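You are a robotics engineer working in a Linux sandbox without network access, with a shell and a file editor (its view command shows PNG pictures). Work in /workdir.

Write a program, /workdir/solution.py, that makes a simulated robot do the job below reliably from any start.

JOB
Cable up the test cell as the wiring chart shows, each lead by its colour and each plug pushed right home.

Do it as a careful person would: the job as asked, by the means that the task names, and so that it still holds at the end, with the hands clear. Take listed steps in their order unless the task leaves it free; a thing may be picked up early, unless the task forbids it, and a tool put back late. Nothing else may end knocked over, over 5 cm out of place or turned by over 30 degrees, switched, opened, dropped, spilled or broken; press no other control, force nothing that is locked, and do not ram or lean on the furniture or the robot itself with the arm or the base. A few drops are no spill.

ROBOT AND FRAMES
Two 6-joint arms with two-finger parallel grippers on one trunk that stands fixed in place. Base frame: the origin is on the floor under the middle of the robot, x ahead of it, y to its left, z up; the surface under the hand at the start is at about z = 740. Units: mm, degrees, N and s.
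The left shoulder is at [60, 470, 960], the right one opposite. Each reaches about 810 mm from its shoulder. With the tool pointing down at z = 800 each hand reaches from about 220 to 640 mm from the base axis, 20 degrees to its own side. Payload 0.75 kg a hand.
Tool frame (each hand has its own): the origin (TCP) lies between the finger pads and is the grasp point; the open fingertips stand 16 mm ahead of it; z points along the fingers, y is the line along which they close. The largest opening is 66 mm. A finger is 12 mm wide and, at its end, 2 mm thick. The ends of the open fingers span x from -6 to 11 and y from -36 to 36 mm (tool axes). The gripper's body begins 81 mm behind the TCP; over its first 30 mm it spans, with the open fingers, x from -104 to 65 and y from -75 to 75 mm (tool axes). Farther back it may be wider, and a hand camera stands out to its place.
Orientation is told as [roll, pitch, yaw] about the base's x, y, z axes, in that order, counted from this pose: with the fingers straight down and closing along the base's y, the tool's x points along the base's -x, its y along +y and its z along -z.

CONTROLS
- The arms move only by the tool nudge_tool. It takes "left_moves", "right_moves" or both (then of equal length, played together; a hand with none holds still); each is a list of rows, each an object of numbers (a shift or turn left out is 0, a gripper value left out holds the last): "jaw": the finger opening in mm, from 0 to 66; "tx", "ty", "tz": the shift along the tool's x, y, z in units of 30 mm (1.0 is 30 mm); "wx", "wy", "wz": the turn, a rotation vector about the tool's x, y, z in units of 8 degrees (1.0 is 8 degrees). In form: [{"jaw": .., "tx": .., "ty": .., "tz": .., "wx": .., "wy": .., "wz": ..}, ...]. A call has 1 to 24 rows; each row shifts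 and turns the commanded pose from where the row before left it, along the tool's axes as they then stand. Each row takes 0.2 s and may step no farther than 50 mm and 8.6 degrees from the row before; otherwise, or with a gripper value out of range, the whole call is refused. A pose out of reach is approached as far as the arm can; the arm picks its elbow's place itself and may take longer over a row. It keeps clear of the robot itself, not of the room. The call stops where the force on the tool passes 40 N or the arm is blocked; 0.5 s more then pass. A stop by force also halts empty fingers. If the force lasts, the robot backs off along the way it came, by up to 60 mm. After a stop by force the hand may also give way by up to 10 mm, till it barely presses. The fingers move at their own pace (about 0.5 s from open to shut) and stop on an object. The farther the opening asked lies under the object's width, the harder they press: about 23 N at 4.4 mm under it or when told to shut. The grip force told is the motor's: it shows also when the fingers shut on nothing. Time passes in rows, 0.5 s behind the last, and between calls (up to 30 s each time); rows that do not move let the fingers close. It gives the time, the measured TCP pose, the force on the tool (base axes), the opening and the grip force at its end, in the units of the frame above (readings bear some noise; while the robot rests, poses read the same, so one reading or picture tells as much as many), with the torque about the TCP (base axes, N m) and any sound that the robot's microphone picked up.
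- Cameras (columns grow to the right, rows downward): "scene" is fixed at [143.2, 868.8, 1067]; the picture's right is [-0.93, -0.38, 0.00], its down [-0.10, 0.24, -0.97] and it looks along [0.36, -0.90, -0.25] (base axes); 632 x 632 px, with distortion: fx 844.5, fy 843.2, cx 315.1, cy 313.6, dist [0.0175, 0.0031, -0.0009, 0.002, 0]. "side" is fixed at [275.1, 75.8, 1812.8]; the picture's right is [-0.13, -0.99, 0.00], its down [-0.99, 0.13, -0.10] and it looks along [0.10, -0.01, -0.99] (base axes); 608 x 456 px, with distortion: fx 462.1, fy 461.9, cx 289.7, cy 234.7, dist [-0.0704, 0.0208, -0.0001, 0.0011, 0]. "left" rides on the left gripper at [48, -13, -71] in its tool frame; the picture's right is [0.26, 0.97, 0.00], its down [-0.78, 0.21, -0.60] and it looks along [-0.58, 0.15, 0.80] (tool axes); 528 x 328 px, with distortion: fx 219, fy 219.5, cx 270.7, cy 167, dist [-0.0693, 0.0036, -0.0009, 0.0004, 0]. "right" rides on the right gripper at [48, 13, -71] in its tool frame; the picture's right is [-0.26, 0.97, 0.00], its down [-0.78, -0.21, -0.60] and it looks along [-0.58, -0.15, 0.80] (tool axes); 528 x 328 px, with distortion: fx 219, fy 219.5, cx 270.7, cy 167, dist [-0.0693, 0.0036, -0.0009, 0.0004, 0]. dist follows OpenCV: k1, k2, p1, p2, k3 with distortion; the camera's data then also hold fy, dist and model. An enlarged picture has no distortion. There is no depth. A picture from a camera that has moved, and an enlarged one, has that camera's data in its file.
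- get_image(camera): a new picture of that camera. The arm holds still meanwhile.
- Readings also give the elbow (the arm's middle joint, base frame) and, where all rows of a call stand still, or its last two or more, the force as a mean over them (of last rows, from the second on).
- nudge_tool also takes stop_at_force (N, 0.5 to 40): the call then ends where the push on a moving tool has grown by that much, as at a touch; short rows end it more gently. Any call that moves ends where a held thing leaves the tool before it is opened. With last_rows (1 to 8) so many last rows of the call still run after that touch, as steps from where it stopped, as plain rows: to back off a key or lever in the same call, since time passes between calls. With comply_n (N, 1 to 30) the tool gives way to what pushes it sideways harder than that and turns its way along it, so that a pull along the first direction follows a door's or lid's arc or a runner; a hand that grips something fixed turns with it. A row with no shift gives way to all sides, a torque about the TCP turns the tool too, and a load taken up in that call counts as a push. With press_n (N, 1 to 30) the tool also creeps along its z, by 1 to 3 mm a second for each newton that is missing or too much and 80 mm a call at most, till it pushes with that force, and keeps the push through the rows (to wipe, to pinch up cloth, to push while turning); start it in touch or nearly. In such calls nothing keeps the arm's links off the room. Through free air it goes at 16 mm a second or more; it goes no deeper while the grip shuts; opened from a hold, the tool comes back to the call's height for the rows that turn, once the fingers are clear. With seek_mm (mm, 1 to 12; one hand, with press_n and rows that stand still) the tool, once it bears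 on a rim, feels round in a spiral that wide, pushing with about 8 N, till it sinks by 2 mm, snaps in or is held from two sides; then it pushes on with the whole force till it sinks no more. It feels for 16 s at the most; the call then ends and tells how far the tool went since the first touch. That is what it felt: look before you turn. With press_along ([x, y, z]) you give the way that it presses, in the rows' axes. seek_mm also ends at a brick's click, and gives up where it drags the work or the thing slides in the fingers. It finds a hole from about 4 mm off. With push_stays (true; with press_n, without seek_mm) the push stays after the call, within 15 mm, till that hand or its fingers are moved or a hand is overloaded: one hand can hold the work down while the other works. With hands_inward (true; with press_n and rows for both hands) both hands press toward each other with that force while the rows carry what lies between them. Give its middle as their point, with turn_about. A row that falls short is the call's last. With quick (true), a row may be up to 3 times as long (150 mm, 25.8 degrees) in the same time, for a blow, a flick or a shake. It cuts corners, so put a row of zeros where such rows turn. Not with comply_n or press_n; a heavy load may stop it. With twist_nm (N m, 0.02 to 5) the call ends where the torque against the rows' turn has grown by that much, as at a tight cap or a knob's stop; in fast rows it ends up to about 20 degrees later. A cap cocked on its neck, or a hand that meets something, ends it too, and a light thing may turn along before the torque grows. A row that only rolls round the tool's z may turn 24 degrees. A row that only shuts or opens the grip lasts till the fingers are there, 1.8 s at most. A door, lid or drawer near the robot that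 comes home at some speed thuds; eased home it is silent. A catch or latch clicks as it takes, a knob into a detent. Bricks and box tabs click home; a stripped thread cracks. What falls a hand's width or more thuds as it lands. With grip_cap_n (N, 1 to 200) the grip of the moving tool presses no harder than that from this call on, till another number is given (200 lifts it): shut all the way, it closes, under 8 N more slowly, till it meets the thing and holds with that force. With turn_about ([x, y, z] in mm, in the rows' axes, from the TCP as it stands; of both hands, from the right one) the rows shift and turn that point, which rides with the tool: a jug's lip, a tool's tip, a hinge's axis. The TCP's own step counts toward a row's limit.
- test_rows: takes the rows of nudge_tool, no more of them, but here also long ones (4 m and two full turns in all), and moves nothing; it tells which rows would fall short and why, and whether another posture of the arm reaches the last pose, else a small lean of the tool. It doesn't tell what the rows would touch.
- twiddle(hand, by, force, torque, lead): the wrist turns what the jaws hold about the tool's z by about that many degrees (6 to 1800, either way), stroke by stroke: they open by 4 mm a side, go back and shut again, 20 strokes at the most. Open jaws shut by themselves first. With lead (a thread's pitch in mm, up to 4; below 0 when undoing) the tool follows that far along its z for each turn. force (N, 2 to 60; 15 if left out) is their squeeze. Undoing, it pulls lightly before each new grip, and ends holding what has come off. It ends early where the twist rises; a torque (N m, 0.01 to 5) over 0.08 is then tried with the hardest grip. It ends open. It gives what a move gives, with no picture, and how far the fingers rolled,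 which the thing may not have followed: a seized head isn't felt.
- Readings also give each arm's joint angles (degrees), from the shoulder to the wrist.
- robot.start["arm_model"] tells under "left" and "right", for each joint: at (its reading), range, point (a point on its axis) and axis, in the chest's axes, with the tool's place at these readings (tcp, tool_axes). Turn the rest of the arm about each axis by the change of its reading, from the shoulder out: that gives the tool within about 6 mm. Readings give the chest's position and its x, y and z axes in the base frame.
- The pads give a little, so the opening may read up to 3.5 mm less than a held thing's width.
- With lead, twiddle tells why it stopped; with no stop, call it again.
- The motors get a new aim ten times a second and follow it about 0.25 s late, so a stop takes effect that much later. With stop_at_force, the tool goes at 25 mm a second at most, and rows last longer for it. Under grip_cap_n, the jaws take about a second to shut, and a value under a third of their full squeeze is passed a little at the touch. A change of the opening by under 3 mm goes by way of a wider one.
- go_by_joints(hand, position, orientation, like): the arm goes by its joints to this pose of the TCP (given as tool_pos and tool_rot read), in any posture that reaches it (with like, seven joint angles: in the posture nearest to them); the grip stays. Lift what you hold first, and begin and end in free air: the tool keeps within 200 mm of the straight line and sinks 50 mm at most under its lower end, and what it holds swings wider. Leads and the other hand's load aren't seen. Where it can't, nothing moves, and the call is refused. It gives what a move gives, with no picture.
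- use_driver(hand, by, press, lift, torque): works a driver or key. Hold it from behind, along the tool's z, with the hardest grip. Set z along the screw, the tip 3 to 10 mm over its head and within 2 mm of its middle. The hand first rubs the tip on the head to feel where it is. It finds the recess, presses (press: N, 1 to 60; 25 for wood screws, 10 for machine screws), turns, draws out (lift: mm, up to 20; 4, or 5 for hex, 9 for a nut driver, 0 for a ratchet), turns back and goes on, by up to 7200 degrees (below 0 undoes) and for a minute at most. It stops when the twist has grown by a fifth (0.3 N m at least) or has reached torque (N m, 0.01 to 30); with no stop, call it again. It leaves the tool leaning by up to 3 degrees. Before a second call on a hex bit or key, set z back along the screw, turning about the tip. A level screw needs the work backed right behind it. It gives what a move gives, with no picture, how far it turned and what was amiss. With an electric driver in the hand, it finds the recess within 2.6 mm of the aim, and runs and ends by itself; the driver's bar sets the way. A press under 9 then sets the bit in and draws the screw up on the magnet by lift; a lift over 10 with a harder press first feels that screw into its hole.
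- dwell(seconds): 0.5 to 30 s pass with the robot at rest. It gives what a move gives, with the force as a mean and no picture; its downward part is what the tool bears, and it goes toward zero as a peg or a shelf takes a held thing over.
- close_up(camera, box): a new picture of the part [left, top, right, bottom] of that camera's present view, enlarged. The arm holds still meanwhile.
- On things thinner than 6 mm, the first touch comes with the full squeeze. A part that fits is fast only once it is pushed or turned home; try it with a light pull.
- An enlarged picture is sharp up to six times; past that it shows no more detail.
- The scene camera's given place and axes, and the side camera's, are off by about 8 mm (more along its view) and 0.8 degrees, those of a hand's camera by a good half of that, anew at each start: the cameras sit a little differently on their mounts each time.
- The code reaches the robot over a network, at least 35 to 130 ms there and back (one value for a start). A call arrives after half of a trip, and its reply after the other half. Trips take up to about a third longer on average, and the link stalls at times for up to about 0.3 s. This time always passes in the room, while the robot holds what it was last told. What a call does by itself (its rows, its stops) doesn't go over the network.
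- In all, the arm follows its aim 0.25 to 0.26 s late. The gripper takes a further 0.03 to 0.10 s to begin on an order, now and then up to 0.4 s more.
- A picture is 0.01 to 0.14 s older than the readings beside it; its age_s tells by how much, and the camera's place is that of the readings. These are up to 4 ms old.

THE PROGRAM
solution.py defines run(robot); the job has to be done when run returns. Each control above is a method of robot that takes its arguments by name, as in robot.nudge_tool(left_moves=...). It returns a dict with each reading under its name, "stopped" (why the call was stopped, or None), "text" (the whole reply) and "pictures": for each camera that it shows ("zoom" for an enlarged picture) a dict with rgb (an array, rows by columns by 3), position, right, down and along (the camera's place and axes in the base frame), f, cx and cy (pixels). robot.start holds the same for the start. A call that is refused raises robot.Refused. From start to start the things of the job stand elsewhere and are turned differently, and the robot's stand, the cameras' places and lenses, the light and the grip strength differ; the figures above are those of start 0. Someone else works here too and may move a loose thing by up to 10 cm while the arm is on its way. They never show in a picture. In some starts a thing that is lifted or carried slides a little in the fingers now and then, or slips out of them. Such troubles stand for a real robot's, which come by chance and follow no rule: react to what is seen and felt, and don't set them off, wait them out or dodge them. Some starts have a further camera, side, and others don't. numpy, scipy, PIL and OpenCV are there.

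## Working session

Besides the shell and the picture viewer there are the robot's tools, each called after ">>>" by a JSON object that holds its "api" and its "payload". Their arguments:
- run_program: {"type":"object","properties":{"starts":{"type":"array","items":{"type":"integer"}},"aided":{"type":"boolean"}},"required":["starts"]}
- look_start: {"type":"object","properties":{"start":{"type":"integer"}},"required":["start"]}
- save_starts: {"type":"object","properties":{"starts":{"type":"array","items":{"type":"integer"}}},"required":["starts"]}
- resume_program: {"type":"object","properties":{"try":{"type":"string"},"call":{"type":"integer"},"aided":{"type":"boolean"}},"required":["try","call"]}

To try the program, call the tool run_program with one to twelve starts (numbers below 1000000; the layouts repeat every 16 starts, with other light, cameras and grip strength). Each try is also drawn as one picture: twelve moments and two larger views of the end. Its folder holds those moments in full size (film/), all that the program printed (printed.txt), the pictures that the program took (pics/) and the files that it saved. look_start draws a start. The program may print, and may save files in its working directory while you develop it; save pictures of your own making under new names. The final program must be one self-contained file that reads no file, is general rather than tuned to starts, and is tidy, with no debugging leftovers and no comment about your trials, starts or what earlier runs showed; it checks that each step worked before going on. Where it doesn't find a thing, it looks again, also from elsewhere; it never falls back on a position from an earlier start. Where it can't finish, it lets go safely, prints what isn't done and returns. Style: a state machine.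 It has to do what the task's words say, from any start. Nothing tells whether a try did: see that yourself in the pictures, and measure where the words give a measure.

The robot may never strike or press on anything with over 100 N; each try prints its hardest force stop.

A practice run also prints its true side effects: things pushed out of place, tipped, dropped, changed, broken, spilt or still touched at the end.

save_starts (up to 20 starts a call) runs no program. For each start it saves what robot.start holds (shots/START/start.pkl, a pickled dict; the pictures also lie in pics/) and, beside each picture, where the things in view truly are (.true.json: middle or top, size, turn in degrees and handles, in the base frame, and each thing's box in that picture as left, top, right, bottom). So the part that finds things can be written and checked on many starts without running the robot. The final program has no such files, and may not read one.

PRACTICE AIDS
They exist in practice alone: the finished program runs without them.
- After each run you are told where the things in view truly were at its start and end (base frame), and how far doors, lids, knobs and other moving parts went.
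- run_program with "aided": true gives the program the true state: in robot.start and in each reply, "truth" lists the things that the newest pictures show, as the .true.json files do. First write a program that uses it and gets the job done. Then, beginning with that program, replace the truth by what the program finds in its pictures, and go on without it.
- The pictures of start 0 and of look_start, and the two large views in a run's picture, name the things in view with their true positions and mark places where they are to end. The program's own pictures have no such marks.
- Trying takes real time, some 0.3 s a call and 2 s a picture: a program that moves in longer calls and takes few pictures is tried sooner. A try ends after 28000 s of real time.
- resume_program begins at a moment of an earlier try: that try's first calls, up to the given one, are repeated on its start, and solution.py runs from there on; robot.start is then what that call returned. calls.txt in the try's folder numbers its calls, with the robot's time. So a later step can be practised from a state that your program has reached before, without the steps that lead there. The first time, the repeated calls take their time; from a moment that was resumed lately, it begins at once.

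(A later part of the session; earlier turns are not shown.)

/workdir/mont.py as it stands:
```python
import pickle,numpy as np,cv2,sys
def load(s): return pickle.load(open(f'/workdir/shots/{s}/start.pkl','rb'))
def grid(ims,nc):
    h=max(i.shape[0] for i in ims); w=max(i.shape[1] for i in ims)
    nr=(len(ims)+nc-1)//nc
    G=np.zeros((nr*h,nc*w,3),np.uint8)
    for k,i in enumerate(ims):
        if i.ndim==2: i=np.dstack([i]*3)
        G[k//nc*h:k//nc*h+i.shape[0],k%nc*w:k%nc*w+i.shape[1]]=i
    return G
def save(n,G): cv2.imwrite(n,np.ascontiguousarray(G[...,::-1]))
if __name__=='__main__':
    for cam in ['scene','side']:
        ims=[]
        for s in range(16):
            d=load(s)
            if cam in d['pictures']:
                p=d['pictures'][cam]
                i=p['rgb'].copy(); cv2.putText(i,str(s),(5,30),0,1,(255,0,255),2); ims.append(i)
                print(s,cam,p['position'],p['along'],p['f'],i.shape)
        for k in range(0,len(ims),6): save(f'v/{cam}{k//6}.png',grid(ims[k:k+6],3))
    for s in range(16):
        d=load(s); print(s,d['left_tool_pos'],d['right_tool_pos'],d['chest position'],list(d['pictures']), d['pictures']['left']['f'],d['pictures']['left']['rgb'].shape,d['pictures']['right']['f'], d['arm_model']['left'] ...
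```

```bash
cd /workdir; cat p_hand.py
```

```text
# ---------------------------------------------------------------------------------------------
# A hand: moving it in spite of the joints' friction, and looking through its camera
# ---------------------------------------------------------------------------------------------

FINGERS_DOWN = np.diag([-1.0, 1.0, -1.0, 1.0])
STILL = {"tx": 0.0}


def tool_pose(place, tilt, heading):
    """The tool's pose with the fingers tilted forward from straight down by that many degrees."""
    return pose(place, (0, 0, heading)) @ pose(turn=(0, -tilt, 0)) @ FINGERS_DOWN


def gap_between(start, end):
    """The shift and the turn from one pose to another, along the base axes."""
    return np.r_[end[:3, 3] - start[:3, 3], turn_of(end @ inverse(start))]


def moved(T, gap):
    result = pose(turn=gap[3:]) @ T
    result[:3, 3] = T[:3, 3] + gap[:3]
    return result


def shifted(T, shift):
    return pose(shift) @ T


class Arm:
    """The kinematics of an arm. Joint angles are in degrees, without the joint that doesn't turn."""

    # Within these angles the arm is neither stretched nor near a stop, and its wrist is well bent.
    EASY = np.array([(-150, 150), (-80, 57), (52, 160), (-70, 70), (24, 110), (-150, 150)]).T
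    STIFFNESS = np.array([3.0, 4.6, 5.5, 1.2, 2.0, 1.2])  # N m per degree

    def __init__(self, model, chest):
        self.turning = np.any(model["axis"], axis=1)
        self.points, self.axes, self.rest, self.range = (np.array(model[key], float)[self.turning]
                                                         for key in ("point", "axis", "at", "range"))
        self.chest = chest
        self.end = pose(model["tcp"], Rotation.from_matrix(np.transpose(model["tool_axes"])).as_rotvec(degrees=True))

    def at(self, joints, tip=(0, 0, 0)):
        """The tool's pose, and how a point of it moves and turns with each joint."""
        T, points, axes = self.chest, [], []
        for point, axis, angle in zip(self.points, self.axes, joints - self.rest):
            points.append(carry(T, point))
            axes.append(T[:3, :3] @ axis)
            T = T @ pose(point, axis * angle) @ pose(-point)
        T = T @ self.end
        return T, np.c_[np.radians(np.cross(axes, carry(T, tip) - points)), axes].T

    def posture(self, goal, joints):
        """The angles near the given ones that bring the tool to the goal, or as near as they can."""
        for _ in range(30):
            T, J = self.at(joints)
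            turns = np.linalg.solve(J.T @ J + 0.002 * np.eye(6), J.T @ gap_between(T, goal))
            joints = np.clip(joints + turns / max(1, np.abs(turns).max() / 15), *self.range.T)
            if np.abs(turns).max() < 0.005:
                break
        return joints

    def strain(self, goal):
        """By how many degrees the posture for a goal lies outside the easy range; large if there is none."""
        joints = self.posture(goal, self.rest)
        short = np.linalg.norm(gap_between(self.at(joints)[0], goal))
        return np.linalg.norm((joints - np.clip(joints, *self.EASY)) * (1, 1, 0.5, 0.3, 0.6, 1)) + short


class Lag:
    """How far each joint stays behind its command: sag + play * the way it last turned. A Kalman filter."""

    def __init__(self, arm):
        self.arm = arm
        self.state = np.array([(0, 0.12), (-1.15, 0.8), (-0.35, 0.42), (0, 0.22), (0, 0.2), (0, 0.2)])
        self.variance = np.tile(np.diag([0.2, 0.15]) ** 2, (6, 1, 1))

    def terms(self, joints, ways):
        terms = np.c_[np.ones(6), ways]
        terms[1] *= abs(self.arm.at(joints)[1][2, 1]) / np.radians(550)  # the shoulder's load grows with the reach
        return terms

    def expected(self, joints, ways):
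        return (self.terms(joints, ways) * self.state).sum(1)

    def learn(self, joints, ways, lags, turned):
        """Take in the lags after a move that turned the joints by so many degrees at most."""
        self.variance += np.diag([0.02 + 0.002 * turned, 0.01 + 0.001 * turned]) ** 2
        terms, most = self.terms(joints, ways), 0.5 + 0.03 * turned
        surprises = np.clip(lags - self.expected(joints, ways), -most, most)
        for joint in np.nonzero(ways)[0]:
            spread = self.variance[joint] @ terms[joint]
            gain = spread / (terms[joint] @ spread + ((0.05 if joint < 3 else 0.1) + 0.006 * turned) ** 2)
            self.state[joint] += gain * surprises[joint]
            self.variance[joint] -= np.outer(gain, spread)
        self.state[:, 1] = np.clip(self.state[:, 1], 0.03, 1.2)


class Hand:
    """One arm with its gripper and camera.

    read, joints: as the motors tell them. aim: the pose last commanded. tool: where the tool is taken to be.
    """

    def __init__(self, robot, side):
        self.robot, self.side = robot, side
        self.out = 1 if side == "left" else -1
        chest = pose(robot.start["chest position"])
        chest[:3, :3] = np.transpose(robot.start["chest axes"])
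        self.arm = Arm(robot.start["arm_model"][side], chest)
        self.lag = Lag(self.arm)
        self.ways = np.zeros(6)  # the way each joint last turned
        self.zeros = np.zeros(6)  # from the read angles to the true ones
        self.skew = np.eye(4)  # how the gripper truly sits on the wrist
        self.snaps = 0  # how many were heard
        self.take(robot.start)
        self.lose_aim()
        self.camera = Picture(robot.start["pictures"][side])
        self.picture = None  # the last one taken
        self.told_mount = self.mount = inverse(self.read) @ self.camera.pose
        self.fronts = {}  # where this hand has seen each device's front

    def take(self, reply):
        self.reply = reply
        turn = Rotation.from_euler("xyz", reply[f"{self.side}_tool_rot"], degrees=True).as_rotvec(degrees=True)
        self.read = pose(reply[f"{self.side}_tool_pos"], turn) @ FINGERS_DOWN
        self.joints = self.arm.posture(self.read, np.array(reply[f"{self.side}_joint angles"])[self.arm.turning])
        self.force = np.array(reply[f"{self.side}_contact_force"], float)
        self.gap = reply[f"{self.side}_finger_gap"]
        self.snaps += sum(line.startswith("heard") and ("snap" in line or "click" in line)
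                          for line in reply["text"].splitlines())

    @property
    def tool(self):
        return self.arm.at(self.joints + self.zeros)[0] @ self.skew

    @property
    def hiders(self):
        return Fingers(self.gap).at(self.tool)

    def posture(self, target, near):
        """What the joints read when the tool is truly at the target."""
        return self.arm.posture(target @ inverse(self.skew), near + self.zeros) - self.zeros

    def rates(self, joints, tip):
        """How a point of the tool truly moves and turns with each joint."""
        return self.arm.at(joints + self.zeros, carry(self.skew, tip))[1]

    def aim_for(self, joints, ways):
        """The command that brings the joints to these angles when they come those ways."""
        return self.arm.at(joints + self.lag.expected(joints, ways))[0]

    def lose_aim(self):
        """The robot has changed its command by itself: guess it till it can be set anew."""
        self.aim = self.aim_for(self.joints, self.ways)
        self.aim_known = False

    def set_aim(self, aim, joints):
        """Command a pose outright, by way of the joints. False if that was refused or stopped."""
        like = np.zeros(len(self.arm.turning))
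        like[self.arm.turning] = joints
        turn = Rotation.from_matrix((aim @ FINGERS_DOWN)[:3, :3]).as_euler("xyz", degrees=True)
        try:
            self.take(self.robot.go_by_joints(hand=self.side, position=aim[:3, 3].tolist(), orientation=turn.tolist(),
                                              like=like.tolist()))
        except self.robot.Refused:
            return False
        self.aim, self.aim_known = aim, True
        if self.reply["stopped"]:
            self.lose_aim()
        return self.aim_known

    def swing(self, target):
        """Go to a pose through free air by the joints, whatever the posture is now."""
        joints = self.posture(target, self.arm.rest)
        self.ways = np.sign(joints - self.joints)
        return self.set_aim(self.aim_for(joints, self.ways), joints)

    def send(self, rows, **options):
        """Play rows. False if they were stopped or fell short."""
        self.take(self.robot.nudge_tool(**{f"{self.side}_moves": rows}, **options))
        if self.reply["stopped"] or "out of reach" in self.reply["text"]:
            self.lose_aim()
            return False
        return True

    def follow(self, legs, jaw=None):
        """Lead the aim straight through some (pose, most mm a row), easing in and out."""
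        path = [self.aim]
        for end, pace in legs:
            start = path[-1]
            gap = gap_between(start, end)
            count = int(np.ceil(1.57 * max(np.linalg.norm(gap[:3]) / pace, np.linalg.norm(gap[3:]) / min(7, pace / 3))))
            path += [moved(start, gap * np.sin(np.pi / 2 * (k + 1) / count) ** 2) for k in range(count)]
        steps = [twist_of(inverse(a) @ b) / (30, 30, 30, 8, 8, 8) for a, b in zip(path, path[1:])]
        rows = [dict(zip(("tx", "ty", "tz", "wx", "wy", "wz"), step.tolist())) for step in steps] + [STILL]
        if jaw is not None:
            rows[0] = dict(rows[0], jaw=jaw)
        self.aim = path[-1]
        return all(self.send(rows[first:first + 24]) for first in range(0, len(rows), 24))

    def turn_joints(self, joints, ways, pace, jaw=None):
        """Take up the slack, then move to a posture, leading each joint by as much as its friction holds it back."""
        before, resting = self.joints, self.arm.posture(self.aim, self.joints) - self.joints
        taut, end = (self.arm.at(q + np.where(ways != 0, self.lag.expected(q, ways), resting))[0] for q in (before, joints))
        arrived = self.follow([(taut, 25), (end, pace)], jaw)
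        went = self.joints - before
        driven = ways * ((went * ways > 0.06) | ((joints - before) * ways > 0.4))
        self.ways = np.where(ways != 0, ways, self.ways)
        if self.aim_known:
            self.lag.learn(self.joints, driven, self.arm.posture(self.aim, self.joints) - self.joints, np.abs(went[:3]).max())
        else:
            self.set_aim(self.aim, self.joints)
        return arrived

    def step(self, target, pace=30, jaw=None):
        """One straight move to the target. False if it was stopped."""
        joints = self.posture(target, self.joints)
        gap = gap_between(self.tool, target)
        shortly_before = self.posture(moved(target, -gap * min(1, 25 / max(np.linalg.norm(gap[:3]), 1))), joints)
        ways = np.sign(joints - shortly_before) * (np.abs(joints - self.joints) > 0.04)
        return self.turn_joints(joints, ways, pace, jaw)

    def advance(self, target, tip, way):
        """A short move along a way that brings a point of the tool onto its mark and turns no joint back."""
        J = self.rates(self.joints, tip)
        rates = np.linalg.lstsq(J, np.r_[way, 0, 0, 0], rcond=1e-3)[0]
        ways = np.where((np.abs(rates) * np.linalg.norm(J[:3], axis=0) > 0.1) | (self.ways == 0), np.sign(rates), self.ways)
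        weights = np.diag([5.0, 5, 5, 1.5, 1.5, 1.5])
        weights[:3, :3] -= 3.5 * np.outer(way, way)
        turns = nnls(weights @ J * ways, weights @ gap_between(self.tool @ pose(tip), target @ pose(tip)))[0]
        return self.turn_joints(self.joints + ways * turns, ways, 4)

    def go(self, target, within=10.0, pace=30, jaw=None, steps=3):
        """Move till the tool is within so many mm of the target. False if it was stopped or stays far off."""
        for _ in range(steps):
            if not self.step(target, pace, jaw):
                return False
            miss = gap_between(self.tool, target)
            if np.linalg.norm(miss[:3]) < within and np.linalg.norm(miss[3:]) < within + 0.5:
                return True
            pace, jaw = min(pace, 4 + np.linalg.norm(miss[:3]) / 3), None
        return np.linalg.norm(miss[:3]) < within + 5

    def bear(self, target, tip, force, ways):
        """Aim at the target with each joint wound up so that, held there, the tip pushes with just that force."""
        joints = self.posture(target, self.joints)
        wound = np.degrees(self.rates(joints, tip)[:3]).T @ force / 1000 / self.arm.STIFFNESS
        return self.follow([(self.aim_for(joints + wound, ways), 6)])

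    def set_jaw(self, jaw):
        self.send([{"jaw": jaw}, STILL, STILL])

    def look(self, points=None, margin=8.0):
        """An enlarged picture round the points with a margin in mm, or the whole view, taken at rest."""
        for _ in range(3):
            self.camera.pose = self.tool @ self.mount
            box = np.r_[0, 0, self.camera.size]
            if points is not None:
                pixels = self.camera.project(points)
                room = margin * self.camera.f / np.linalg.norm(np.mean(points, 0) - self.camera.eye)
                low = np.clip(pixels.min(0) - room, 0, self.camera.size - 40)
                box = np.r_[low, np.clip(pixels.max(0) + room, low + 40, self.camera.size)]
            picture = Picture(self.robot.close_up(camera=self.side, box=[int(edge) for edge in box])["pictures"]["zoom"])
            if np.linalg.norm(picture.eye - (self.read @ self.told_mount)[:3, 3]) < 1.5:
                break
            self.send([STILL] * 3)
        picture.pose = self.camera.pose
        self.picture = picture
        return picture

    def find_fingertips(self):
        """Learn how the camera truly sits on the gripper from where it sees the fingertips."""
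        picture = self.look(carry(self.tool, box_corners([-8, 10], [-self.gap / 2, self.gap / 2], [0, 16])), 14)
        seen, share = Fingers(self.gap).refine(picture, self.tool, (6, 6, 6, 0.2, 0.2, 0.2), (12, 10, 7, 5, 3, 2, 1, 0.6))
        if share > 0.8:
            self.mount = inverse(seen) @ picture.pose
        return share > 0.8

    def calibrate(self, sightings):
        """Fit the arm's errors to sightings of upright fronts, (name, joints, pose from the tool); gives their poses."""
        latest = {name: self.arm.at(joints + self.zeros)[0] @ self.skew @ seen for name, joints, seen in sightings}

        def unpack(x):
            places = {name: pose((*p[:2], SOCKET_LEVEL), (0, 0, p[2])) for name, p in zip(latest, x[12:].reshape(-1, 3))}
            return x[:6], pose(x[6:9], x[9:12]), places

        def errors(x):
            zeros, skew, places = unpack(x)
            misses = [twist_of(inverse(places[name]) @ self.arm.at(joints + zeros)[0] @ skew @ seen)
                      / (1, 0.6, 0.6, 0.4, 1, 0.6) for name, joints, seen in sightings]
            return np.concatenate([x[:12] / (1, 1, 1, 3, 3, 3, 3, 3, 3, 1, 1, 1), *misses])

        start = np.concatenate([self.zeros, twist_of(self.skew), *((*T[:2, 3], heading_of(T)) for T in latest.values())])
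        self.zeros, self.skew, places = unpack(least_squares(errors, start, loss="soft_l1").x)
        return places
```

```bash
cd /workdir; ls runs/030_start3; cat dev.py; grep -nE "^\[|SEAT|heard" runs/030_start3/log.txt | cut -c1-220 | head -170
```

```text
calls.txt
film
film.png
log.pkl
log.txt
pics
printed.txt
solution.py
import json,pickle,glob,sys
for f in ('p_geom.py','p_face.py','p_plug.py','p_cell.py','p_hand.py','p_job.py'): exec(open('/workdir/'+f).read())
from mont import grid,save
np.set_printoptions(linewidth=200,suppress=True,precision=2)
def lp(f):
    p=json.load(open(f[:-4]+'.json')); p['rgb']=cv2.imread(f)[...,::-1].copy(); return Picture(p)
def rp(run,n): return lp(glob.glob(f'/workdir/runs/{run:03d}_*/pics/{n:03d}_*.png')[0])
def draw(p,P,T,hiders=(),k=2,crop=None,im=None,col=None):
    if im is None: im=cv2.resize(p.rgb,None,fx=k,fy=k,interpolation=cv2.INTER_CUBIC)
    pts,_,_,c=P.outline(carry(inverse(T),p.eye)); W=carry(T,pts)
    sh=np.ones(len(W),bool)
    for h in hiders: sh&=~h.meets(p.eye,W,margin=.6)
    uv=(p.project(W)+.5)*k-.5
    for u,cc in zip(uv[sh],c[sh]): cv2.circle(im,tuple((u*16).astype(int)),14,col or ((0,255,255) if cc else (255,0,255)),-1,cv2.LINE_AA,4)
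    if crop:
        c=((uv.min(0)+uv.max(0))/2).astype(int); im=cv2.getRectSubPix(im,crop,tuple(map(float,c)))
    return im
def up(im): return np.ascontiguousarray(im[::-1,::-1])
def rlog(run,start=None):
    return pickle.load(open(glob.glob(f'/workdir/runs/{run:03d}_start{"*" if start is None else start}/log.pkl')[0],'rb'))
def lpic(L,n,P=None):
    j,K,T,_=L['pics'][n]; rgb=cv2.imdecode(j,1)
    p=Picture(dict(rgb=rgb,f=K[0,0],fy=K[1,1],cx=K[0,2],cy=K[1,2],position=T[:3,3],right=T[:3,0],down=T[:3,1],along=T[:3,2]))
    if P is not None: p.pose=P
    p.n=n; return p
def label(im,t):
    im=np.ascontiguousarray(im); cv2.putText(im,str(t),(3,16),0,.55,(255,0,255),2); return im
def fitsize(im,w,h):
    k=min(w/im.shape[1],h/im.shape[0]); return cv2.resize(im,None,fx=k,fy=k,interpolation=cv2.INTER_AREA if k<1 else cv2.INTER_CUBIC)
def show(L,ns,nc=3,w=528,h=400,out='v/m.png'):
    ims=[]
    for n in ns:
        p=lpic(L,n); im=cv2.resize(p.rgb,None,fx=2,fy=2,interpolation=cv2.INTER_CUBIC); t=f'{n} {L["pics"][n][3]}'
        es=[k for tag,m,k in L['log'] if tag=='plug' and k['pic']['n']==n]
        if es:
            k=max(es,key=lambda k:k['share']); p.pose=k['pic']['pose']; im=draw(p,PLUGS[k['colour']],k['T'],Fingers(k['gap']).at(k['tool']),im=im); t+=f' {k["share"]:.2f}'
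        for k in [k for tag,m,k in L['log'] if tag=='front' and k['pic']['n']==n]:
            p.pose=k['pic']['pose']; F=FRONTS[k['name']]
            uv=(p.project(carry(k['T'],np.c_[np.zeros(len(F.marks)),F.marks[:,:2]]))+.5)*2-.5
            for i,u in enumerate(uv): cv2.circle(im,tuple(int(v) for v in np.clip(u,-1e4,1e4)),4,(0,255,0) if i in k['marks'] else (255,0,0),-1)
        ims.append(label(fitsize(up(im),w,h),t))
    save(out,grid(ims,nc))
1:[0] choose   t=0.0
2:[1] survey green  t=0.0
35:[24] find green  t=29.3
40:[28] choose green  t=35.2
41:[28] find red  t=35.2
46:[32] choose red  t=40.0
47:[33] survey white  t=1.6
80:[55] find white  t=68.2
85:[60] choose white  t=75.0
86:[60] find yellow  t=75.0
91:[64] choose yellow  t=79.8
92:[64] approach yellow ('network switch', '2') t=79.8
97:[66] grasp yellow  t=83.9
104:[72] carry yellow  t=92.5
107:[74] sight yellow  t=96.6
111:[77] align yellow  t=98.3
119:[82] let_go yellow  t=106.7
121:[83] choose yellow  t=108.5
122:[83] find yellow  t=108.5
127:[88] choose yellow  t=115.2
128:[88] approach yellow ('network switch', '2') t=115.2
133:[90] grasp yellow  t=118.9
140:[96] carry yellow  t=127.5
143:[98] sight yellow  t=131.4
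147:[101] align yellow  t=133.2
155:[108] push yellow ('network switch', '2') t=141.8
166:   [119] {} F [-16.   -3.6  -0.4] gap 13.7 ['heard: snap'] 
169:[120] release yellow  t=154.5
172:[122] choose yellow  t=158.4
173:[122] find yellow  t=158.4
176:[124] choose yellow  t=161.4
177:[125] approach green ('controller', 'ENABLE') t=41.9
182:[127] grasp green  t=167.2
189:[133] carry green  t=175.9
192:[135] sight green  t=179.5
196:[138] align green  t=181.5
204:[145] push green ('controller', 'ENABLE') t=190.0
219:[158] withdraw green  t=203.5
221:[158] let_go green  t=203.5
223:[159] choose green  t=205.3
224:[159] find green  t=205.3
229:[164] choose green  t=212.4
230:[164] approach green ('controller', 'ENABLE') t=212.4
235:[166] grasp green  t=216.4
244:[174] carry green  t=226.6
247:[176] sight green  t=230.4
251:[179] align green  t=232.1
259:[186] push green ('controller', 'ENABLE') t=241.6
270:   [197] {} F [-19.9  12.6  -1.5] gap 12.0 ['heard: snap'] 
273:[198] release green  t=255.7
276:[200] choose green  t=260.2
277:[200] find green  t=260.2
280:[202] choose green  t=263.2
281:[202] approach red ('controller', 'STOP') t=263.2
286:[204] grasp red  t=266.3
293:[210] carry red  t=274.9
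296:[213] sight red  t=283.3
300:[216] align red  t=285.5
308:[223] push red ('controller', 'STOP') t=295.0
321:[234] withdraw red  t=306.8
323:[234] let_go red  t=306.8
325:[235] choose red  t=308.5
326:[235] find red  t=308.5
333:[242] choose red  t=318.8
334:[242] approach red ('stop station', 'STOP') t=318.8
339:[244] grasp red  t=323.0
346:[250] carry red  t=331.4
353:[254] let_go red  t=339.3
355:[255] choose red  t=340.7
356:[255] find red  t=340.7
365:[264] choose red  t=354.2
366:[264] approach red ('stop station', 'STOP') t=354.2
371:[266] grasp red  t=358.6
379:[273] carry red  t=368.5
382:[275] sight red  t=374.6
386:[278] align red  t=376.4
394:[285] push red ('stop station', 'STOP') t=384.9
406:   [297] {} F [-20.3   4.8  -1.8] gap 12.0 ['heard: snap'] 
409:[298] release red  t=399.0
412:[300] choose red  t=402.9
413:[300] find red  t=402.9
416:[302] choose red  t=406.9
417:[302] approach red ('controller', 'STOP') t=406.9
422:[304] grasp red  t=410.2
438:[318] carry red  t=429.7
441:[320] sight red  t=434.4
447:[325] align red  t=439.3
455:[332] push red ('controller', 'STOP') t=447.7
466:   [343] {} F [-20.7  15.9  -0.6] gap 11.8 ['heard: snap'] 
469:[344] release red  t=462.4
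472:[346] choose red  t=467.2
473:[346] find green  t=467.2
476:[348] choose green  t=470.4
477:[348] approach green ('enabling switch', 'ENABLE') t=470.4
482:[350] grasp green  t=473.2
489:[356] carry green  t=481.6
492:[358] sight green  t=485.1
498:[361] let_go green  t=490.0
500:[362] choose green  t=491.4
501:[362] find green  t=491.4
504:[365] choose green  t=495.7
505:[365] approach green ('enabling switch', 'ENABLE') t=495.7
510:[367] grasp green  t=498.9
517:[373] carry green  t=507.4
520:[375] sight green  t=511.1
524:[378] align green  t=512.9
532:[385] push green ('enabling switch', 'ENABLE') t=521.2
545:   [398] {} F [-19.9   8.2  -1.4] gap 11.9 ['heard: snap'] 
548:[399] release green  t=536.7
551:[401] choose green  t=541.5
552:[403] approach white ('cell camera', 'USB') t=163.3
557:[405] grasp white  t=549.4
564:[411] carry white  t=557.9
567:[413] sight white  t=563.8
571:[416] align white  t=566.2
579:[421] let_go white  t=576.0
581:[422] choose white  t=577.3
582:[422] find white  t=577.3
587:[427] choose white  t=584.2
588:[427] approach white ('controller', 'USB') t=584.2
593:[429] grasp white  t=587.6
600:[435] carry white  t=596.1
603:[437] sight white  t=601.9
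607:[440] align white  t=604.3
615:[447] push white ('controller', 'USB') t=612.5
627:[457] withdraw white  t=623.3
629:[457] let_go white  t=623.3
631:[458] choose white  t=624.6
632:[458] find white  t=624.6
637:[463] choose white  t=631.7
638:[463] approach white ('controller', 'USB') t=631.7
643:[465] grasp white  t=635.7
650:[471] carry white  t=644.1
653:[473] sight white  t=648.0
657:[476] align white  t=650.0
665:[483] push white ('controller', 'USB') t=658.3
678:   [496] {} F [-14.1  -1.7   0.1] gap 16.2 ['heard: snap'] 
681:[497] release white  t=675.6
684:[499] choose white  t=679.5
685:[499] find white  t=679.5
688:[501] choose white  t=682.5
689:[501] approach yellow ('controller', 'LAN') t=682.5
694:[503] grasp yellow  t=685.8
703:[511] carry yellow  t=696.1
706:[514] sight yellow  t=704.8
710:[517] align yellow  t=706.9
718:[524] push yellow ('controller', 'LAN') t=715.0
728:[532] withdraw yellow  t=724.7
730:[532] let_go yellow  t=724.7
732:[533] choose yellow  t=726.1
733:[533] find yellow  t=726.1
736:[536] choose yellow  t=730.6
737:[536] approach yellow ('controller', 'LAN') t=730.6
742:[538] grasp yellow  t=734.6
753:[548] carry yellow  t=746.9
756:[550] sight yellow  t=752.2
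760:[553] align yellow  t=754.0
768:[560] push yellow ('controller', 'LAN') t=764.0
780:   [572] {} F [-11.   -1.3  -0.7] gap 13.9 ['heard: snap'] 
783:[573] release yellow  t=781.1
786:[575] choose yellow  t=785.0
787:[575] approach white ('cell camera', 'USB') t=785.0
792:[577] grasp white  t=787.8
799:[583] carry white  t=796.2
802:[585] sight white  t=800.0
806:[588] align white  t=801.8
814:[595] push white ('cell camera', 'USB') t=810.8
820:[600] withdraw white  t=817.0
822:[601] sight white  t=819.3
826:[604] align white  t=821.7
```

```bash
cd /workdir; sed -n 255,282p runs/030_start3/log.txt | cut -c1-220; sed -n 420,475p runs/030_start3/log.txt | cut -c1-220; grep -B3 -E "SEAT" runs/030_start3/log.txt | cut -c1-220 | grep -E "check|SEAT"; cat runs/030_start3/printed.txt | tail -30
```

```text
   [183] plug 1.0 [528.08  81.11 780.88  -0.49  -0.33  -7.94] in hand [-0.12  0.02  0.31 -0.37 -0.61  0.07] 
   [184] front controller [ 0.03 -0.04  0.13  0.11  0.   -0.09] 3 / 46
   [185] adv nose [-7.52 -0.31  0.77] turn [-0.12  0.1   0.01] F [-9.7  9.2  1. ] 12.0
   [186] adv nose [-3.73  0.38  0.01] turn [-0.12  0.09  0.01] F [-9.6  8.6  1.1] 12.0
[186] push green ('controller', 'ENABLE') t=241.6
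   [187] bear 0 nose [-2.87  0.1  -0.88] [-0.1  0.1  0. ] F [-10.1   6.7   1.4] M [-0.07 -0.17 -0.11]
   [188] bear 3 nose [0.33 1.25 0.23] [0.1 0.1 0.2] F [-12.    7.8   2. ] M [-0.18 -0.1  -0.04]
   [189] bear 3 nose [ 2.09 -0.31  0.14] [-0.  -0.1 -0.2] F [-13.    7.8   1.9] M [ 0.   -0.08 -0.04]
   [190] bear 3 nose [ 2.74 -0.75  0.1 ] [-0.1  0.  -0.2] F [-14.6   8.1   0.8] M [-0.1  -0.17 -0.05]
   [191] bear 6 nose [ 4.16 -0.6   0.17] [-0.  -0.1 -0.2] F [-13.7   8.1   1.7] M [-0.1   0.13  0.05]
   [192] bear 6 nose [ 5.39 -0.56 -0.23] [-0.  -0.1 -0.1] F [-18.4   9.7   2.9] M [-0.19 -0.09  0.02]
   [193] bear 6 nose [ 5.5  -0.64 -0.23] [-0.  -0.1 -0.1] F [-17.4   9.1   2.3] M [-0.14 -0.11  0.03]
   [194] bear 9 nose [ 6.54 -1.14 -0.24] [ 0.1  0.1 -0. ] F [-11.5   5.1   1.8] M [0.2  0.37 0.19]
   [195] bear 12 nose [ 7.37 -1.17  0.01] [ 0.2  0.  -0. ] F [-22.4  11.6   2.7] M [-0.22  0.09  0.04]
   [196] bear 15 nose [ 7.7  -1.33 -0.  ] [0.3 0.  0.1] F [-23.7  10.4   2.2] M [0.16 0.18 0.08]
   [197] {} F [-19.9  12.6  -1.5] gap 12.0 ['heard: snap'] 
   [197] bear 18 nose [11.24 -1.42  0.24] [ 0.3 -0.3 -0.3] F [-21.5   9.6  -1.5] M [-0.03  0.3   0.09]
   [198] bear 0 nose [11.33 -0.59  0.23] [ 0.3 -0.3 -0.1] F [-5.3  4.5 -0.3] M [-0.08 -0.16 -0.01]
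[198] release green  t=255.7
   [199] jaw 30.7 30.6 F [-4.6  4.8 -0.1]
   [200] step to [523.  81. 841.] miss [-1.29 -0.37  0.53 -0.09  0.02 -0.28] F [ 9.6 -8.9 -3.4] 30.6
[200] choose green  t=260.2
[200] find green  t=260.2
   crossings []
   [202] sightings [([-90.0, 197.0], 10, 1.19)]
[202] choose green  t=263.2
[202] approach red ('controller', 'STOP') t=263.2
   grip Grip(tilt=22, swivel=0, lean=0, height=4.5)
   [304] plug 0.94 [536.43  64.16 748.24  -2.82   1.71  -9.06] in hand [ 37.17  -3.21 -64.41  -3.07   1.1   -1.06] 
   grip Grip(tilt=29, swivel=0, lean=0, height=7.0)
[304] grasp red  t=410.2
   [305] step to [514.  68. 788.] miss [-4.63 -2.66 -0.08  0.26 -0.11 -0.01] F [-7.9  6.3  4.1] 19.6
   [306] step to [514.  68. 788.] miss [-2.56 -3.55 -0.16 -0.26 -0.03 -0.38] F [-6.3  3.8  1.9] 19.5
   [307] plug 0.94 [536.74  63.18 748.43  -3.74   2.24  -9.41] in hand [  2.96   3.32 -23.44  -3.66   0.52   0.02] 
   [308] step to [515.  67. 776.] miss [-1.26 -4.11  2.82 -0.39 -0.38 -0.53] F [-9.3  7.   4.6] 19.5
   [309] step to [515.  67. 776.] miss [-0.45 -4.71  2.94 -0.48 -0.37 -0.48] F [-6.9  3.   4.8] 19.4
   [310] adv to [515.  67. 764.] miss [-0.35 -5.53  8.44 -0.24 -0.55 -1.33] F [-4.2  1.   7.9] 19.5
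   [311] plug 1.0 [536.87  63.18 748.73  -5.5    2.12 -10.05] in hand [-0.54  5.88 -8.28 -5.54  0.25  0.68] 
   [312] step to [515.  67. 765.] miss [ 0.02 -5.91  7.08 -0.59 -0.75 -0.6 ] F [-4.  -0.2 11.6] 19.6
   [313] plug 1.0 [537.42  63.23 748.7   -8.58   1.99  -9.94] in hand [-0.73  6.15 -7.26 -8.28  0.4   0.73] 
   [314] step to [515.  67. 764.] miss [-0.65 -5.26  6.33 -0.47 -0.56 -0.54] F [ 2.  -6.2 12.4] 19.2
   [315] plug 1.0 [536.98  62.52 748.8   -8.17   1.98  -9.85] in hand [-0.74  4.66 -6.25 -7.94  0.62  0.69] 
   [316] step to [515.  66. 765.] miss [-4.49 -4.85 -2.36 -0.01  0.21 -1.09] F [-2.2 -1.7  6.1] 18.8
   [317] sightings [([-4.0, 57.0], -12, 1.24), ([-59.0, 64.0], 178, 1.01)]
   [317] plug 1.0 [535.9   52.11 748.88  -6.8    2.35 -19.53] in hand [ 4.6  -1.68  2.53 -6.81  0.22 -8.58] 
   [318] jaw 0 11.8 F [-1.6 -3.9  9.1]
[318] carry red  t=429.7
   [319] step to [481.  67. 800.] miss [ 1.18  6.96 -6.24  0.31  0.75  0.87] F [ 8.4 -8.6 -5.5] 11.8
   [320] step to [447.  37. 800.] miss [-0.66  3.84 -8.01  0.66  0.77  0.35] F [-5.7  8.9  1.8] 11.8
[320] sight red  t=434.4
   [321] step nose [-41.27   0.21  -6.48] turn [0.73 0.57 0.78] F [-6.8  9.5  2.2] 11.8
   [322] step nose [-47.14  -5.1   -5.21] turn [0.65 0.6  0.33] F [ 3.9 -3.9 -6.6] 11.8
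   [323] step nose [-46.41  -8.46   0.07] turn [0.03 0.22 0.34] F [ 1.  -0.6 -4.7] 11.8
   [324] plug 0.94 [488.45  21.6  780.69  -0.83   1.7   -7.37] in hand [ 5.23 -0.51  3.56 -0.95  1.11  0.32] 
   [325] front controller [-0.1  -0.11 -0.14 -0.12  0.07 -0.04] 7 / 46
[325] align red  t=439.3
   [326] step nose [-24.46   7.39  -4.  ] turn [0.42 0.43 0.68] F [-6.9  7.9  3.1] 11.8
   [327] front controller [ 0.  0.  0. -0.  0.  0.] 0 / 46
   [328] adv nose [-13.08   2.17  -1.66] turn [0.33 0.27 0.22] F [-7.8  9.6  2.9] 11.8
   [329] plug 0.98 [522.87  27.67 778.37  -0.41  -1.42  -9.24] in hand [ 5.87 -0.23  3.08 -0.47 -0.71 -1.05] 
   [330] front controller [ 0.26 -0.34  0.74 -0.08  0.1  -0.06] 3 / 46
   [331] adv nose [-7.26  1.11 -1.19] turn [-0.06  0.06 -0.01] F [-7.9 10.7  1.9] 11.8
   [332] adv nose [-3.43  1.49 -0.58] turn [-0.04  0.13 -0.02] F [-8.6  9.6  1.2] 11.8
[332] push red ('controller', 'STOP') t=447.7
   [333] bear 0 nose [-0.65  0.59  0.17] [-0.1  0.1 -0. ] F [-10.7   9.3   1.6] M [-0.2  -0.16 -0.15]
   [334] bear 0 nose [ 0.37 -0.19  0.22] [-0.1  0.2  0.1] F [-9.9  8.   2.6] M [-0.07 -0.11 -0.04]
   [335] bear 3 nose [ 1.77 -0.66  0.01] [-0.1  0.1 -0. ] F [-13.6  10.    3.3] M [-0.18 -0.1  -0.05]
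   [336] bear 3 nose [ 1.98 -0.66  0.01] [-0.1  0.1  0.1] F [-13.6  10.5   1.9] M [-0.12 -0.15 -0.09]
   [337] bear 6 nose [ 3.26 -0.96  0.1 ] [ 0.  -0.  -0.1] F [-13.1   8.3   2.2] M [0.07 0.17 0.12]
   [338] bear 6 nose [ 3.8  -1.18  0.01] [ 0.  -0.  -0.1] F [-16.3  11.4   1.3] M [-0.19 -0.04 -0.02]
   [339] bear 9 nose [ 4.22 -1.37  0.04] [ 0.1  0.1 -0. ] F [-15.8   8.6   2. ] M [0.12 0.14 0.08]
   [340] bear 12 nose [ 4.78 -1.64  0.23] [ 0.  -0.  -0.1] F [-19.3  11.    0.2] M [-0.07  0.12  0.04]
   [341] bear 15 nose [ 5.31 -1.77  0.21] [ 0.2 -0.1 -0.3] F [-17.6   9.4   0.1] M [-0.03  0.31  0.13]
   [342] bear 18 nose [ 6.02 -2.26  0.85] [ 0.1 -0.3 -0.2] F [-17.5   7.2   0.9] M [0.09 0.23 0.14]
   [343] {} F [-20.7  15.9  -0.6] gap 11.8 ['heard: snap'] 
   [343] bear 21 nose [ 9.68 -2.42  2.96] [ 0.1 -0.9 -0.6] F [-22.7  12.8  -0.6] M [-0.21  0.17 -0.05]
   [344] bear 0 nose [ 9.83 -1.13  3.02] [ 0.2 -0.9 -0.3] F [ 4.6 -4.8 -1. ] M [0.16 0.17 0.12]
[344] release red  t=462.4
   [345] jaw 30.7 31.0 F [ 0.2  1.  -0.6]
   [346] step to [506.  27. 840.] miss [-1.35 -2.5   2.83  0.08 -0.13 -0.29] F [ 10.2 -11.8  -3.1] 31.0
[346] choose red  t=467.2
[346] find green  t=467.2
   crossings []
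   [348] sightings [([-91.0, 197.0], 10, 1.19)]
[624] check yellow ('network switch', '2') t=848.4
   [627] plug 1.0 [ 474.64 -370.04  780.41    0.4     0.41   -7.86] in hand [ 18.13   1.05 -42.66   0.38   0.61  -0.58] ('SEAT', array([ 0.48,  0.4 , -0.5 ,  0.24,  0.7 , -0.56]))
[627] check white ('cell camera', 'USB') t=851.2
   [630] plug 1.0 [ 496.32 -194.41  779.81    0.02    1.19   -6.68] in hand [ 16.79  -0.94 -40.6   -0.13   0.92   0.75] ('SEAT', array([-0.82,  0.17, -0.1 , -0.07,  0.8 ,  0.71]))
[630] check white ('controller', 'USB') t=854.2
   [633] plug 1.0 [511.03 -79.98 780.01   0.06   0.38  -7.37] in hand [ 18.9    0.16 -41.63   0.1    0.47  -0.35] ('SEAT', array([ 0.04,  0.34, -0.52,  0.02,  0.34, -0.07]))
[633] check yellow ('controller', 'LAN') t=856.5
   [636] plug 1.0 [518.6  -25.3  780.08  -1.08   0.54  -6.95] in hand [ 19.49  -0.2  -40.06  -0.99   0.53   0.21] ('SEAT', array([ 0.48,  0.07, -0.39, -1.21,  0.48,  0.42]))
[638] check red ('controller', 'STOP') t=545.3
   [641] plug 1.0 [544.4   21.81 781.28  -2.01   3.37  -7.14] in hand [ 15.43  -1.8  -37.4   -2.31   2.9    0.87] ('SEAT', array([-1.07,  0.02,  0.85, -2.17,  3.07,  0.88]))
[641] check green ('controller', 'ENABLE') t=867.2
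   [644] plug 0.97 [550.17  76.7  780.65   0.5   -0.26 -10.53] in hand [ 13.42  -2.47 -39.95   0.4   -0.5   -2.73] ('SEAT', array([-2.56, -0.11,  0.2 ,  0.58, -0.37, -2.44]))
[644] check green ('enabling switch', 'ENABLE') t=869.0
   [647] plug 1.0 [568.83 194.83 780.29  -0.37   2.41  -7.25] in hand [ 17.4   -0.61 -40.18  -0.57   2.19   0.48] ('SEAT', array([-0.12, -0.09, -0.23, -0.65,  1.94,  0.48]))
[647] check red ('stop station', 'STOP') t=871.5
   [650] plug 1.0 [587.   323.21 780.26   0.48   2.28  -7.56] in hand [ 19.56   0.57 -41.76   0.24   2.59  -0.08] ('SEAT', array([ 0.55,  0.02, -0.73,  0.32,  2.17,  0.21]))
[82] yellow lead: the plug slipped out
[158] green lead: the plug slipped out
[234] red lead: the plug slipped out
[254] red lead: the plug slipped out
[361] green lead: the plug slipped out
[421] white lead: the plug slipped out
[457] white lead: the plug slipped out
[532] yellow lead: the plug slipped out
[653] SUMMARY home 8 picks 16 pushes 13 calls 653 real 1388 cpu 58
```

```bash
cd /workdir; cat p_plug.py
```

```text
# ---------------------------------------------------------------------------------------------
# Plugs and fingers: a few convex parts whose outline is fitted to a picture
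# ---------------------------------------------------------------------------------------------

COLOURS = ("red", "green", "white", "yellow")


def tint(picture, colour):
    """How strongly each pixel shows that colour."""
    if colour == "black":
        return -40 * np.log(picture.rgb.max(2).astype(np.float32) + 10)
    mix = {"red": (1, -1, 0), "green": (-1, 1, 0), "yellow": (0.3, 0.7, -1), "white": (0.3, 0.4, 0.3)}[colour]
    return picture.rgb.astype(np.float32) @ np.array(mix, np.float32)


def colour_share(rgb, shown, colour):
    """How much each pixel of a view of the table is of a lead's colour, 0 to 1."""
    grey = rgb.mean(2)
    lit = shown & (grey > 0.6 * np.percentile(grey[shown], 75))
    r, g, b = np.moveaxis(rgb / np.median(rgb[lit], 0), 2, 0)
    if colour == "white":
        table = cv2.medianBlur(np.where(lit, np.clip(100 * g, 0, 255), 100).astype(np.uint8), 51) / 100
        share = (np.minimum(np.minimum(r, g), b) / table - 1.06) / 0.14
    else:
        excess, full = {"red": (r - 1.3 * g, 0.25), "green": (g - np.maximum(r, b), 0.17),
                        "yellow": (np.minimum(r, g) - b, 0.2)}[colour]
        share = (excess / (r + g + b + 0.15) / full - 0.15) / 0.85
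    return (np.clip(share, 0, 1) * shown).astype(np.float32)


class Plan:
    """A picture redrawn as seen from above, at one pixel per mm, over ranges of x and y in a level frame."""

    def __init__(self, picture, frame, xs, ys, height, hiders=()):
        self.frame = frame
        self.places = np.stack(np.meshgrid(np.arange(*xs), np.arange(*ys), [TABLE + height - frame[2, 3]], indexing="ij"), -1)[:, :, 0]
        points = carry(frame, self.places.reshape(-1, 3))
        self.shown = picture.shows(points, hiders).reshape(self.places.shape[:2])
        self.rgb = picture.sample(picture.rgb, picture.project(points).reshape(*self.shown.shape, 2)).astype(np.float32) + 4

    def share(self, colour):
        return colour_share(self.rgb, self.shown, colour) if self.shown.mean() > 0.02 else np.zeros(self.shown.shape, np.float32)

    def crossings(self):
        """Where one lead hides a short stretch of another: (upper colour, lower colour, place)."""
        shares = {colour: self.share(colour) for colour in COLOURS}
        for lower, share in shares.items():
            outlines = cv2.findContours((share > 0.4).astype(np.uint8), cv2.RETR_EXTERNAL, cv2.CHAIN_APPROX_NONE)[0]
            for one, other in combinations([line[:, 0, ::-1] for line in outlines if len(line) > 30], 2):
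                distances = cdist(one, other)
                i, j = np.unravel_index(distances.argmin(), distances.shape)
                gap = tuple(np.linspace(one[i], other[j], 12)[1:-1].round().astype(int).T)
                upper = max(set(COLOURS) - {lower}, key=lambda colour: shares[colour][gap].mean())
                if distances[i, j] < 45 and shares[upper][gap].mean() > 0.35:
                    yield upper, lower, self.places[gap].mean(0)


class Solid:
    """A convex part, given by its corners."""

    def __init__(self, corners):
        self.corners = np.array(corners, float)
        self.planes = np.unique(ConvexHull(self.corners).equations.round(5), axis=0)

    def meets(self, eye, points, reach=1.0, margin=0.0):
        """Which rays from the eye meet the part before they are reach times as long as the way to the points."""
        room = margin - (self.planes[:, :3] @ eye + self.planes[:, 3])
        rate = (points - eye) @ self.planes[:, :3].T
        cross = room / np.where(np.abs(rate) < 1e-9, 1e-9, rate)
        enter = np.where(rate < 0, cross, 0).max(1)
        leave = np.where(rate >= 0, cross, reach).min(1)
        return enter < np.minimum(leave, reach)

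    def outline(self, eye, spacing):
        """Points along the part's silhouette as seen from the eye, and the silhouette's direction there."""
        sight = self.corners.mean(0) - eye
        across = np.linalg.svd(sight[None])[2][1:]
        rays = self.corners - eye
        flat = rays @ across.T / (rays @ sight)[:, None] * (sight @ sight)
        order = cv2.convexHull(flat.astype(np.float32), returnPoints=False)[:, 0]
        order = np.r_[order, order[0]]
        run = np.r_[0, np.cumsum(np.linalg.norm(np.diff(flat[order], axis=0), axis=1))]
        marks = np.arange(spacing / 2, run[-1], spacing)
        side = np.searchsorted(run, marks) - 1
        ways = np.diff(self.corners[order], axis=0)[side]
        points = self.corners[order][side] + ways * ((marks - run[side]) / np.diff(run)[side])[:, None]
        return points, ways / np.linalg.norm(ways, axis=1, keepdims=True)


class OtherLeads:
    """The leads of other colours in a picture, as things that hide a plug near the pose T."""

    def __init__(self, picture, colour, T):
        self.picture = picture
        sharpness = picture.f / np.linalg.norm(T[:3, 3] - picture.eye)
        rgb = cv2.resize(picture.rgb, None, fx=1.5 / sharpness, fy=1.5 / sharpness, interpolation=cv2.INTER_AREA)
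        # What is yellow round a red plug is the stop station behind it.
        others = set(COLOURS) - {colour, "yellow" if colour == "red" else None}
        shares = [colour_share(rgb.astype(np.float32) + 4, np.ones(rgb.shape[:2], bool), other) for other in others]
        cover = cv2.morphologyEx(np.max(shares, 0), cv2.MORPH_OPEN, np.ones((3, 3)))
        self.cover = cv2.resize(cv2.dilate(cover, cv2.getStructuringElement(cv2.MORPH_ELLIPSE, (5, 5))), picture.size)

    def meets(self, eye, points, margin=0.0):
        return self.picture.sample(self.cover, self.picture.project(points)[None])[0] > 0.45


def prism(section, back, front, bevel=0.0):
    """A prism along x over the corners (y, z) of a section, its edges rounded off."""
    section = np.array(section, float)
    if not bevel:
        return Solid([(x, *p) for x in (back, front) for p in section])
    core = section * (1 - bevel / np.abs(section).max(0))
    ball = [(np.sin(a), np.cos(a) * np.cos(b), np.cos(a) * np.sin(b))
            for a in np.radians([-90, -45, 0, 45, 90]) for b in np.radians(np.arange(0, 360, 30))]
    points = np.array([(x, *p) for x in (back + bevel, front - bevel) for p in core])
    points = np.unique((points[:, None] + bevel * np.array(ball)).reshape(-1, 3).round(6), axis=0)
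    return Solid(points[ConvexHull(points).vertices])


def oblong(width, height):
    return [(y * width / 2, z * height / 2) for y in (-1, 1) for z in (-1, 1)]


def polygon(radius, sides):
    angles = 2 * np.pi * np.arange(sides) / sides
    return radius * np.c_[np.sin(angles), np.cos(angles)]


class Shape:
    """A thing of one colour. Its kinds tell their outline: points, directions, inner points, which are coloured."""

    colour = None

    def outline(self, eye):
        raise NotImplementedError

    def edges(self, picture, T, slack, hiders=()):
        """The picture's edges within slack mm of the outline at T: model points, pixels, normals and noise."""
        eye = carry(inverse(T), picture.eye)
        outline = self.outline(eye)
        shown = picture.shows(carry(T, outline[0]), hiders)
        points, ways, inner, coloured = (column[shown] for column in outline)
        pixels = picture.project(carry(T, points))
        if not shown.any():
            return points, pixels, pixels, np.zeros(0), 0
        sharpness = picture.f / np.linalg.norm(eye)
        along = picture.project(carry(T, points + 0.1 * ways)) - pixels
        along /= np.maximum(np.linalg.norm(along, axis=1, keepdims=True), 1e-9)
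        normals = along[:, ::-1] * (1, -1)
        normals *= np.sign(((pixels - picture.project(carry(T, inner))) * normals).sum(1))[:, None]
        step = max(0.5, slack * sharpness / 24)
        count = int(np.ceil(max(slack * sharpness, 2.0) / step))
        offsets = np.arange(-count - 2, count + 3) * step
        grid = pixels[:, None] + offsets[:, None] * normals[:, None]
        blur = max(0.7, step)
        slopes = []
        for image in (tint(picture, self.colour), picture.grey):
            image = cv2.GaussianBlur(image, (0, 0), blur)
            profile = sum(picture.sample(image, grid + k * along[:, None]) for k in (-blur, 0, blur)) / 3
            slopes.append((profile[:, :-2] - profile[:, 2:]) / (2 * step) * blur)
        slope = np.where(coloured[:, None], slopes[0], np.abs(slopes[1]))
        middle = slope[:, 1:-1]
        peaks = np.where((middle >= slope[:, :-2]) & (middle > slope[:, 2:]), middle, 0)
        best = (peaks * (1 - 0.5 * (offsets[2:-2] / offsets[-2]) ** 2)).argmax(1)
        rows = np.arange(len(best))
        strength = peaks[rows, best]
        shift = offsets[2 + best] + step * peak_offset(*(slope[rows, best + k] for k in range(3)))
        good = strength > 1.5
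        noise = np.hypot(0.07 * sharpness, 0.3 + 3 / np.maximum(strength, 1)) * np.where(coloured, 1, 2)
        return points[good], (pixels + shift[:, None] * normals)[good], normals[good], noise[good], len(points)

    def refine(self, picture, guess, spread, slacks=(4, 3, 2, 1, 0.6), hiders=(), prior=None):
        """The pose whose outline fits the picture, and the share of the outline that lies on an edge."""
        T = guess
        for slack in slacks:
            points, pixels, normals, noise, count = self.edges(picture, T, slack, hiders)
            if len(points) < 12:
                return guess, 0.0

            def errors(P):
                return ((picture.project(carry(P, points)) - pixels) * normals).sum(1) / noise

            T = fit_pose(errors, T, guess if prior is None else prior, spread, 4)[0]
        return T, (np.abs(errors(T)) < 2.5).sum() / count


class Fingers(Shape):
    """The two fingers at an opening, in the tool's frame."""

    colour = "black"

    def __init__(self, gap):
        self.parts = [Solid([(x, side * (gap / 2 + y), 16 - back) for back in (0, 60)
                             for x in (8.5 + 0.198 * back, -1.43 - 0.364 * back)
                             for y in (0.103 * back, 1.72 + 0.448 * back)]) for side in (-1, 1)]

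    def outline(self, eye):
        points, ways = (np.concatenate(column) for column in zip(*(part.outline(eye, 1.0) for part in self.parts)))
        inner = np.array([part.corners.mean(0) for part in self.parts])[(points[:, 1] > 0).astype(int)]
        ends = points[:, 2] > -12
        return points[ends], ways[ends], inner[ends], ends[ends]

    def at(self, T):
        return [Solid(carry(T, part.corners)) for part in self.parts]


class Plug(Shape):
    """A plug. Its frame: x toward the nose, z up as it lies, origin on the shoulder behind the nose."""

    LENGTH = 28  # of the body, from the shoulder back
    GRIP = -18  # where the fingers take it

    def __init__(self, colour, width, height, nose, collar=0):
        self.colour, self.width, self.height = colour, width, height
        self.nose_length, self.collar = nose[0], collar
        self.round = len(nose) == 2
        section = polygon(1, 6) * (width / np.sqrt(3), height / 2) if self.round else oblong(width, height)
        end = -self.LENGTH - 10
        self.coloured = [prism(section, -self.LENGTH, -collar, 0.65 if self.round else 1.85),
                         Solid([(x, *p) for x, r in ((-self.LENGTH, 4.45), (end, 2.95)) for p in polygon(r, 20)])]
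        self.bare = [prism(polygon(nose[1] / 2, 20) if self.round else oblong(*nose[1:]), 0, nose[0])]
        if collar:
            self.bare.append(prism(section, -collar, 0))
        self.cord = prism(polygon(3.55, 8), end - 25, end + 0.5)

    def outline(self, eye):
        found = []
        for part in self.coloured + self.bare:
            points, ways = part.outline(eye, 0.7)
            shown = np.ones(len(points), bool)
            for other in self.coloured + self.bare + [self.cord]:
                if other is part:
                    continue
                if part in self.coloured and other in self.bare:
                    shown &= ~other.meets(eye, points, 0.999, -0.3)
                else:
                    shown &= ~other.meets(eye, points, 3.0, 0.3 if part in self.coloured or other in self.bare else 0.6)
            found.append((points[shown], ways[shown], np.tile(part.corners.mean(0), (shown.sum(), 1)),
                          np.full(shown.sum(), part in self.coloured)))
        return [np.concatenate(column) for column in zip(*found)]

    def corners(self):
        return box_corners([-self.LENGTH - 10, self.nose_length], [-self.width / 2, self.width / 2],
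                           [-self.height / 2, self.height / 2])

    def at(self, T):
        return [Solid(carry(T, part.corners)) for part in self.coloured + self.bare + [self.cord]]

    def spine(self, T, back=30):
        """Points along the plug at T, from its nose to so far behind its shoulder."""
        return carry(T, box_corners(range(10, -back - 1, -10), [0], [0]))

    def best_fit(self, picture, guesses, spread, hiders, prior=lambda guess: guess):
        """The best of the fits from several guesses, at any roll if the plug is round, and its share of the outline."""
        best = (None, 0.0)
        for guess in guesses:
            for roll in (0, 20, -20) if self.round else (0,):
                start = rolled(guess, roll)
                for slacks in ((1.5, 1, 0.6), (5, 3, 2, 1, 0.6)):
                    fit = self.refine(picture, start, spread, slacks, hiders, prior(start))
                    if fit[1] > best[1] + 0.02:
                        best = fit
                    if best[1] > 0.93:
                        return best
        return best

    def _pattern(self, heading):
        """A filter that answers to the plug as seen from above, at one pixel per mm about its grip."""
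        cells = box_corners(range(-38, 39), range(-38, 39), [0])
        x, y = carry(pose((self.GRIP, 0, 0), (0, 0, -heading)), cells)[:, :2].T
        y, half, front = np.abs(y), self.width / 2, -self.collar
        body = (x < front - 1) & (x > 1 - self.LENGTH) & (y < half - 1)
        cord = (x < -self.LENGTH) & (x > -self.LENGTH - 18) & (y < 2.5)
        flanks = (x < front) & (x > -self.LENGTH) & (y > half + 3) & (y < half + 6)
        flanks |= (x < -self.LENGTH - 5) & (x > -self.LENGTH - 14) & (y > 6) & (y < 10)
        ahead = (x > front + 4) & (x < front + 20) & (y < half)
        pattern = body / body.sum() + 0.3 * cord / cord.sum() - 0.6 * flanks / flanks.sum() - 0.4 * ahead / ahead.sum()
        return pattern.reshape(77, 77).astype(np.float32)

    def sightings(self, picture, frame, xs, ys, hiders):
        """Likely poses of such plugs on the table, over these ranges of x and y in a level frame: (pose, score)."""
        plan = Plan(picture, frame, xs, ys, self.height / 2, hiders)
        share = plan.share(self.colour)
        headings = np.arange(-180, 180, 10)
        answers = np.array([cv2.filter2D(share, -1, self._pattern(h), borderType=cv2.BORDER_CONSTANT) for h in headings])
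        best = answers.max(0)
        found = []
        while best.max() > 0.75 and len(found) < 5:
            i, j = np.unravel_index(best.argmax(), best.shape)
            grip = frame @ pose(plan.places[i, j], (0, 0, headings[answers[:, i, j].argmax()]))
            found.append((grip @ pose((-self.GRIP, 0, 0)), float(best[i, j])))
            best[np.linalg.norm(plan.places - plan.places[i, j], axis=2) < 20] = 0
        return found
```

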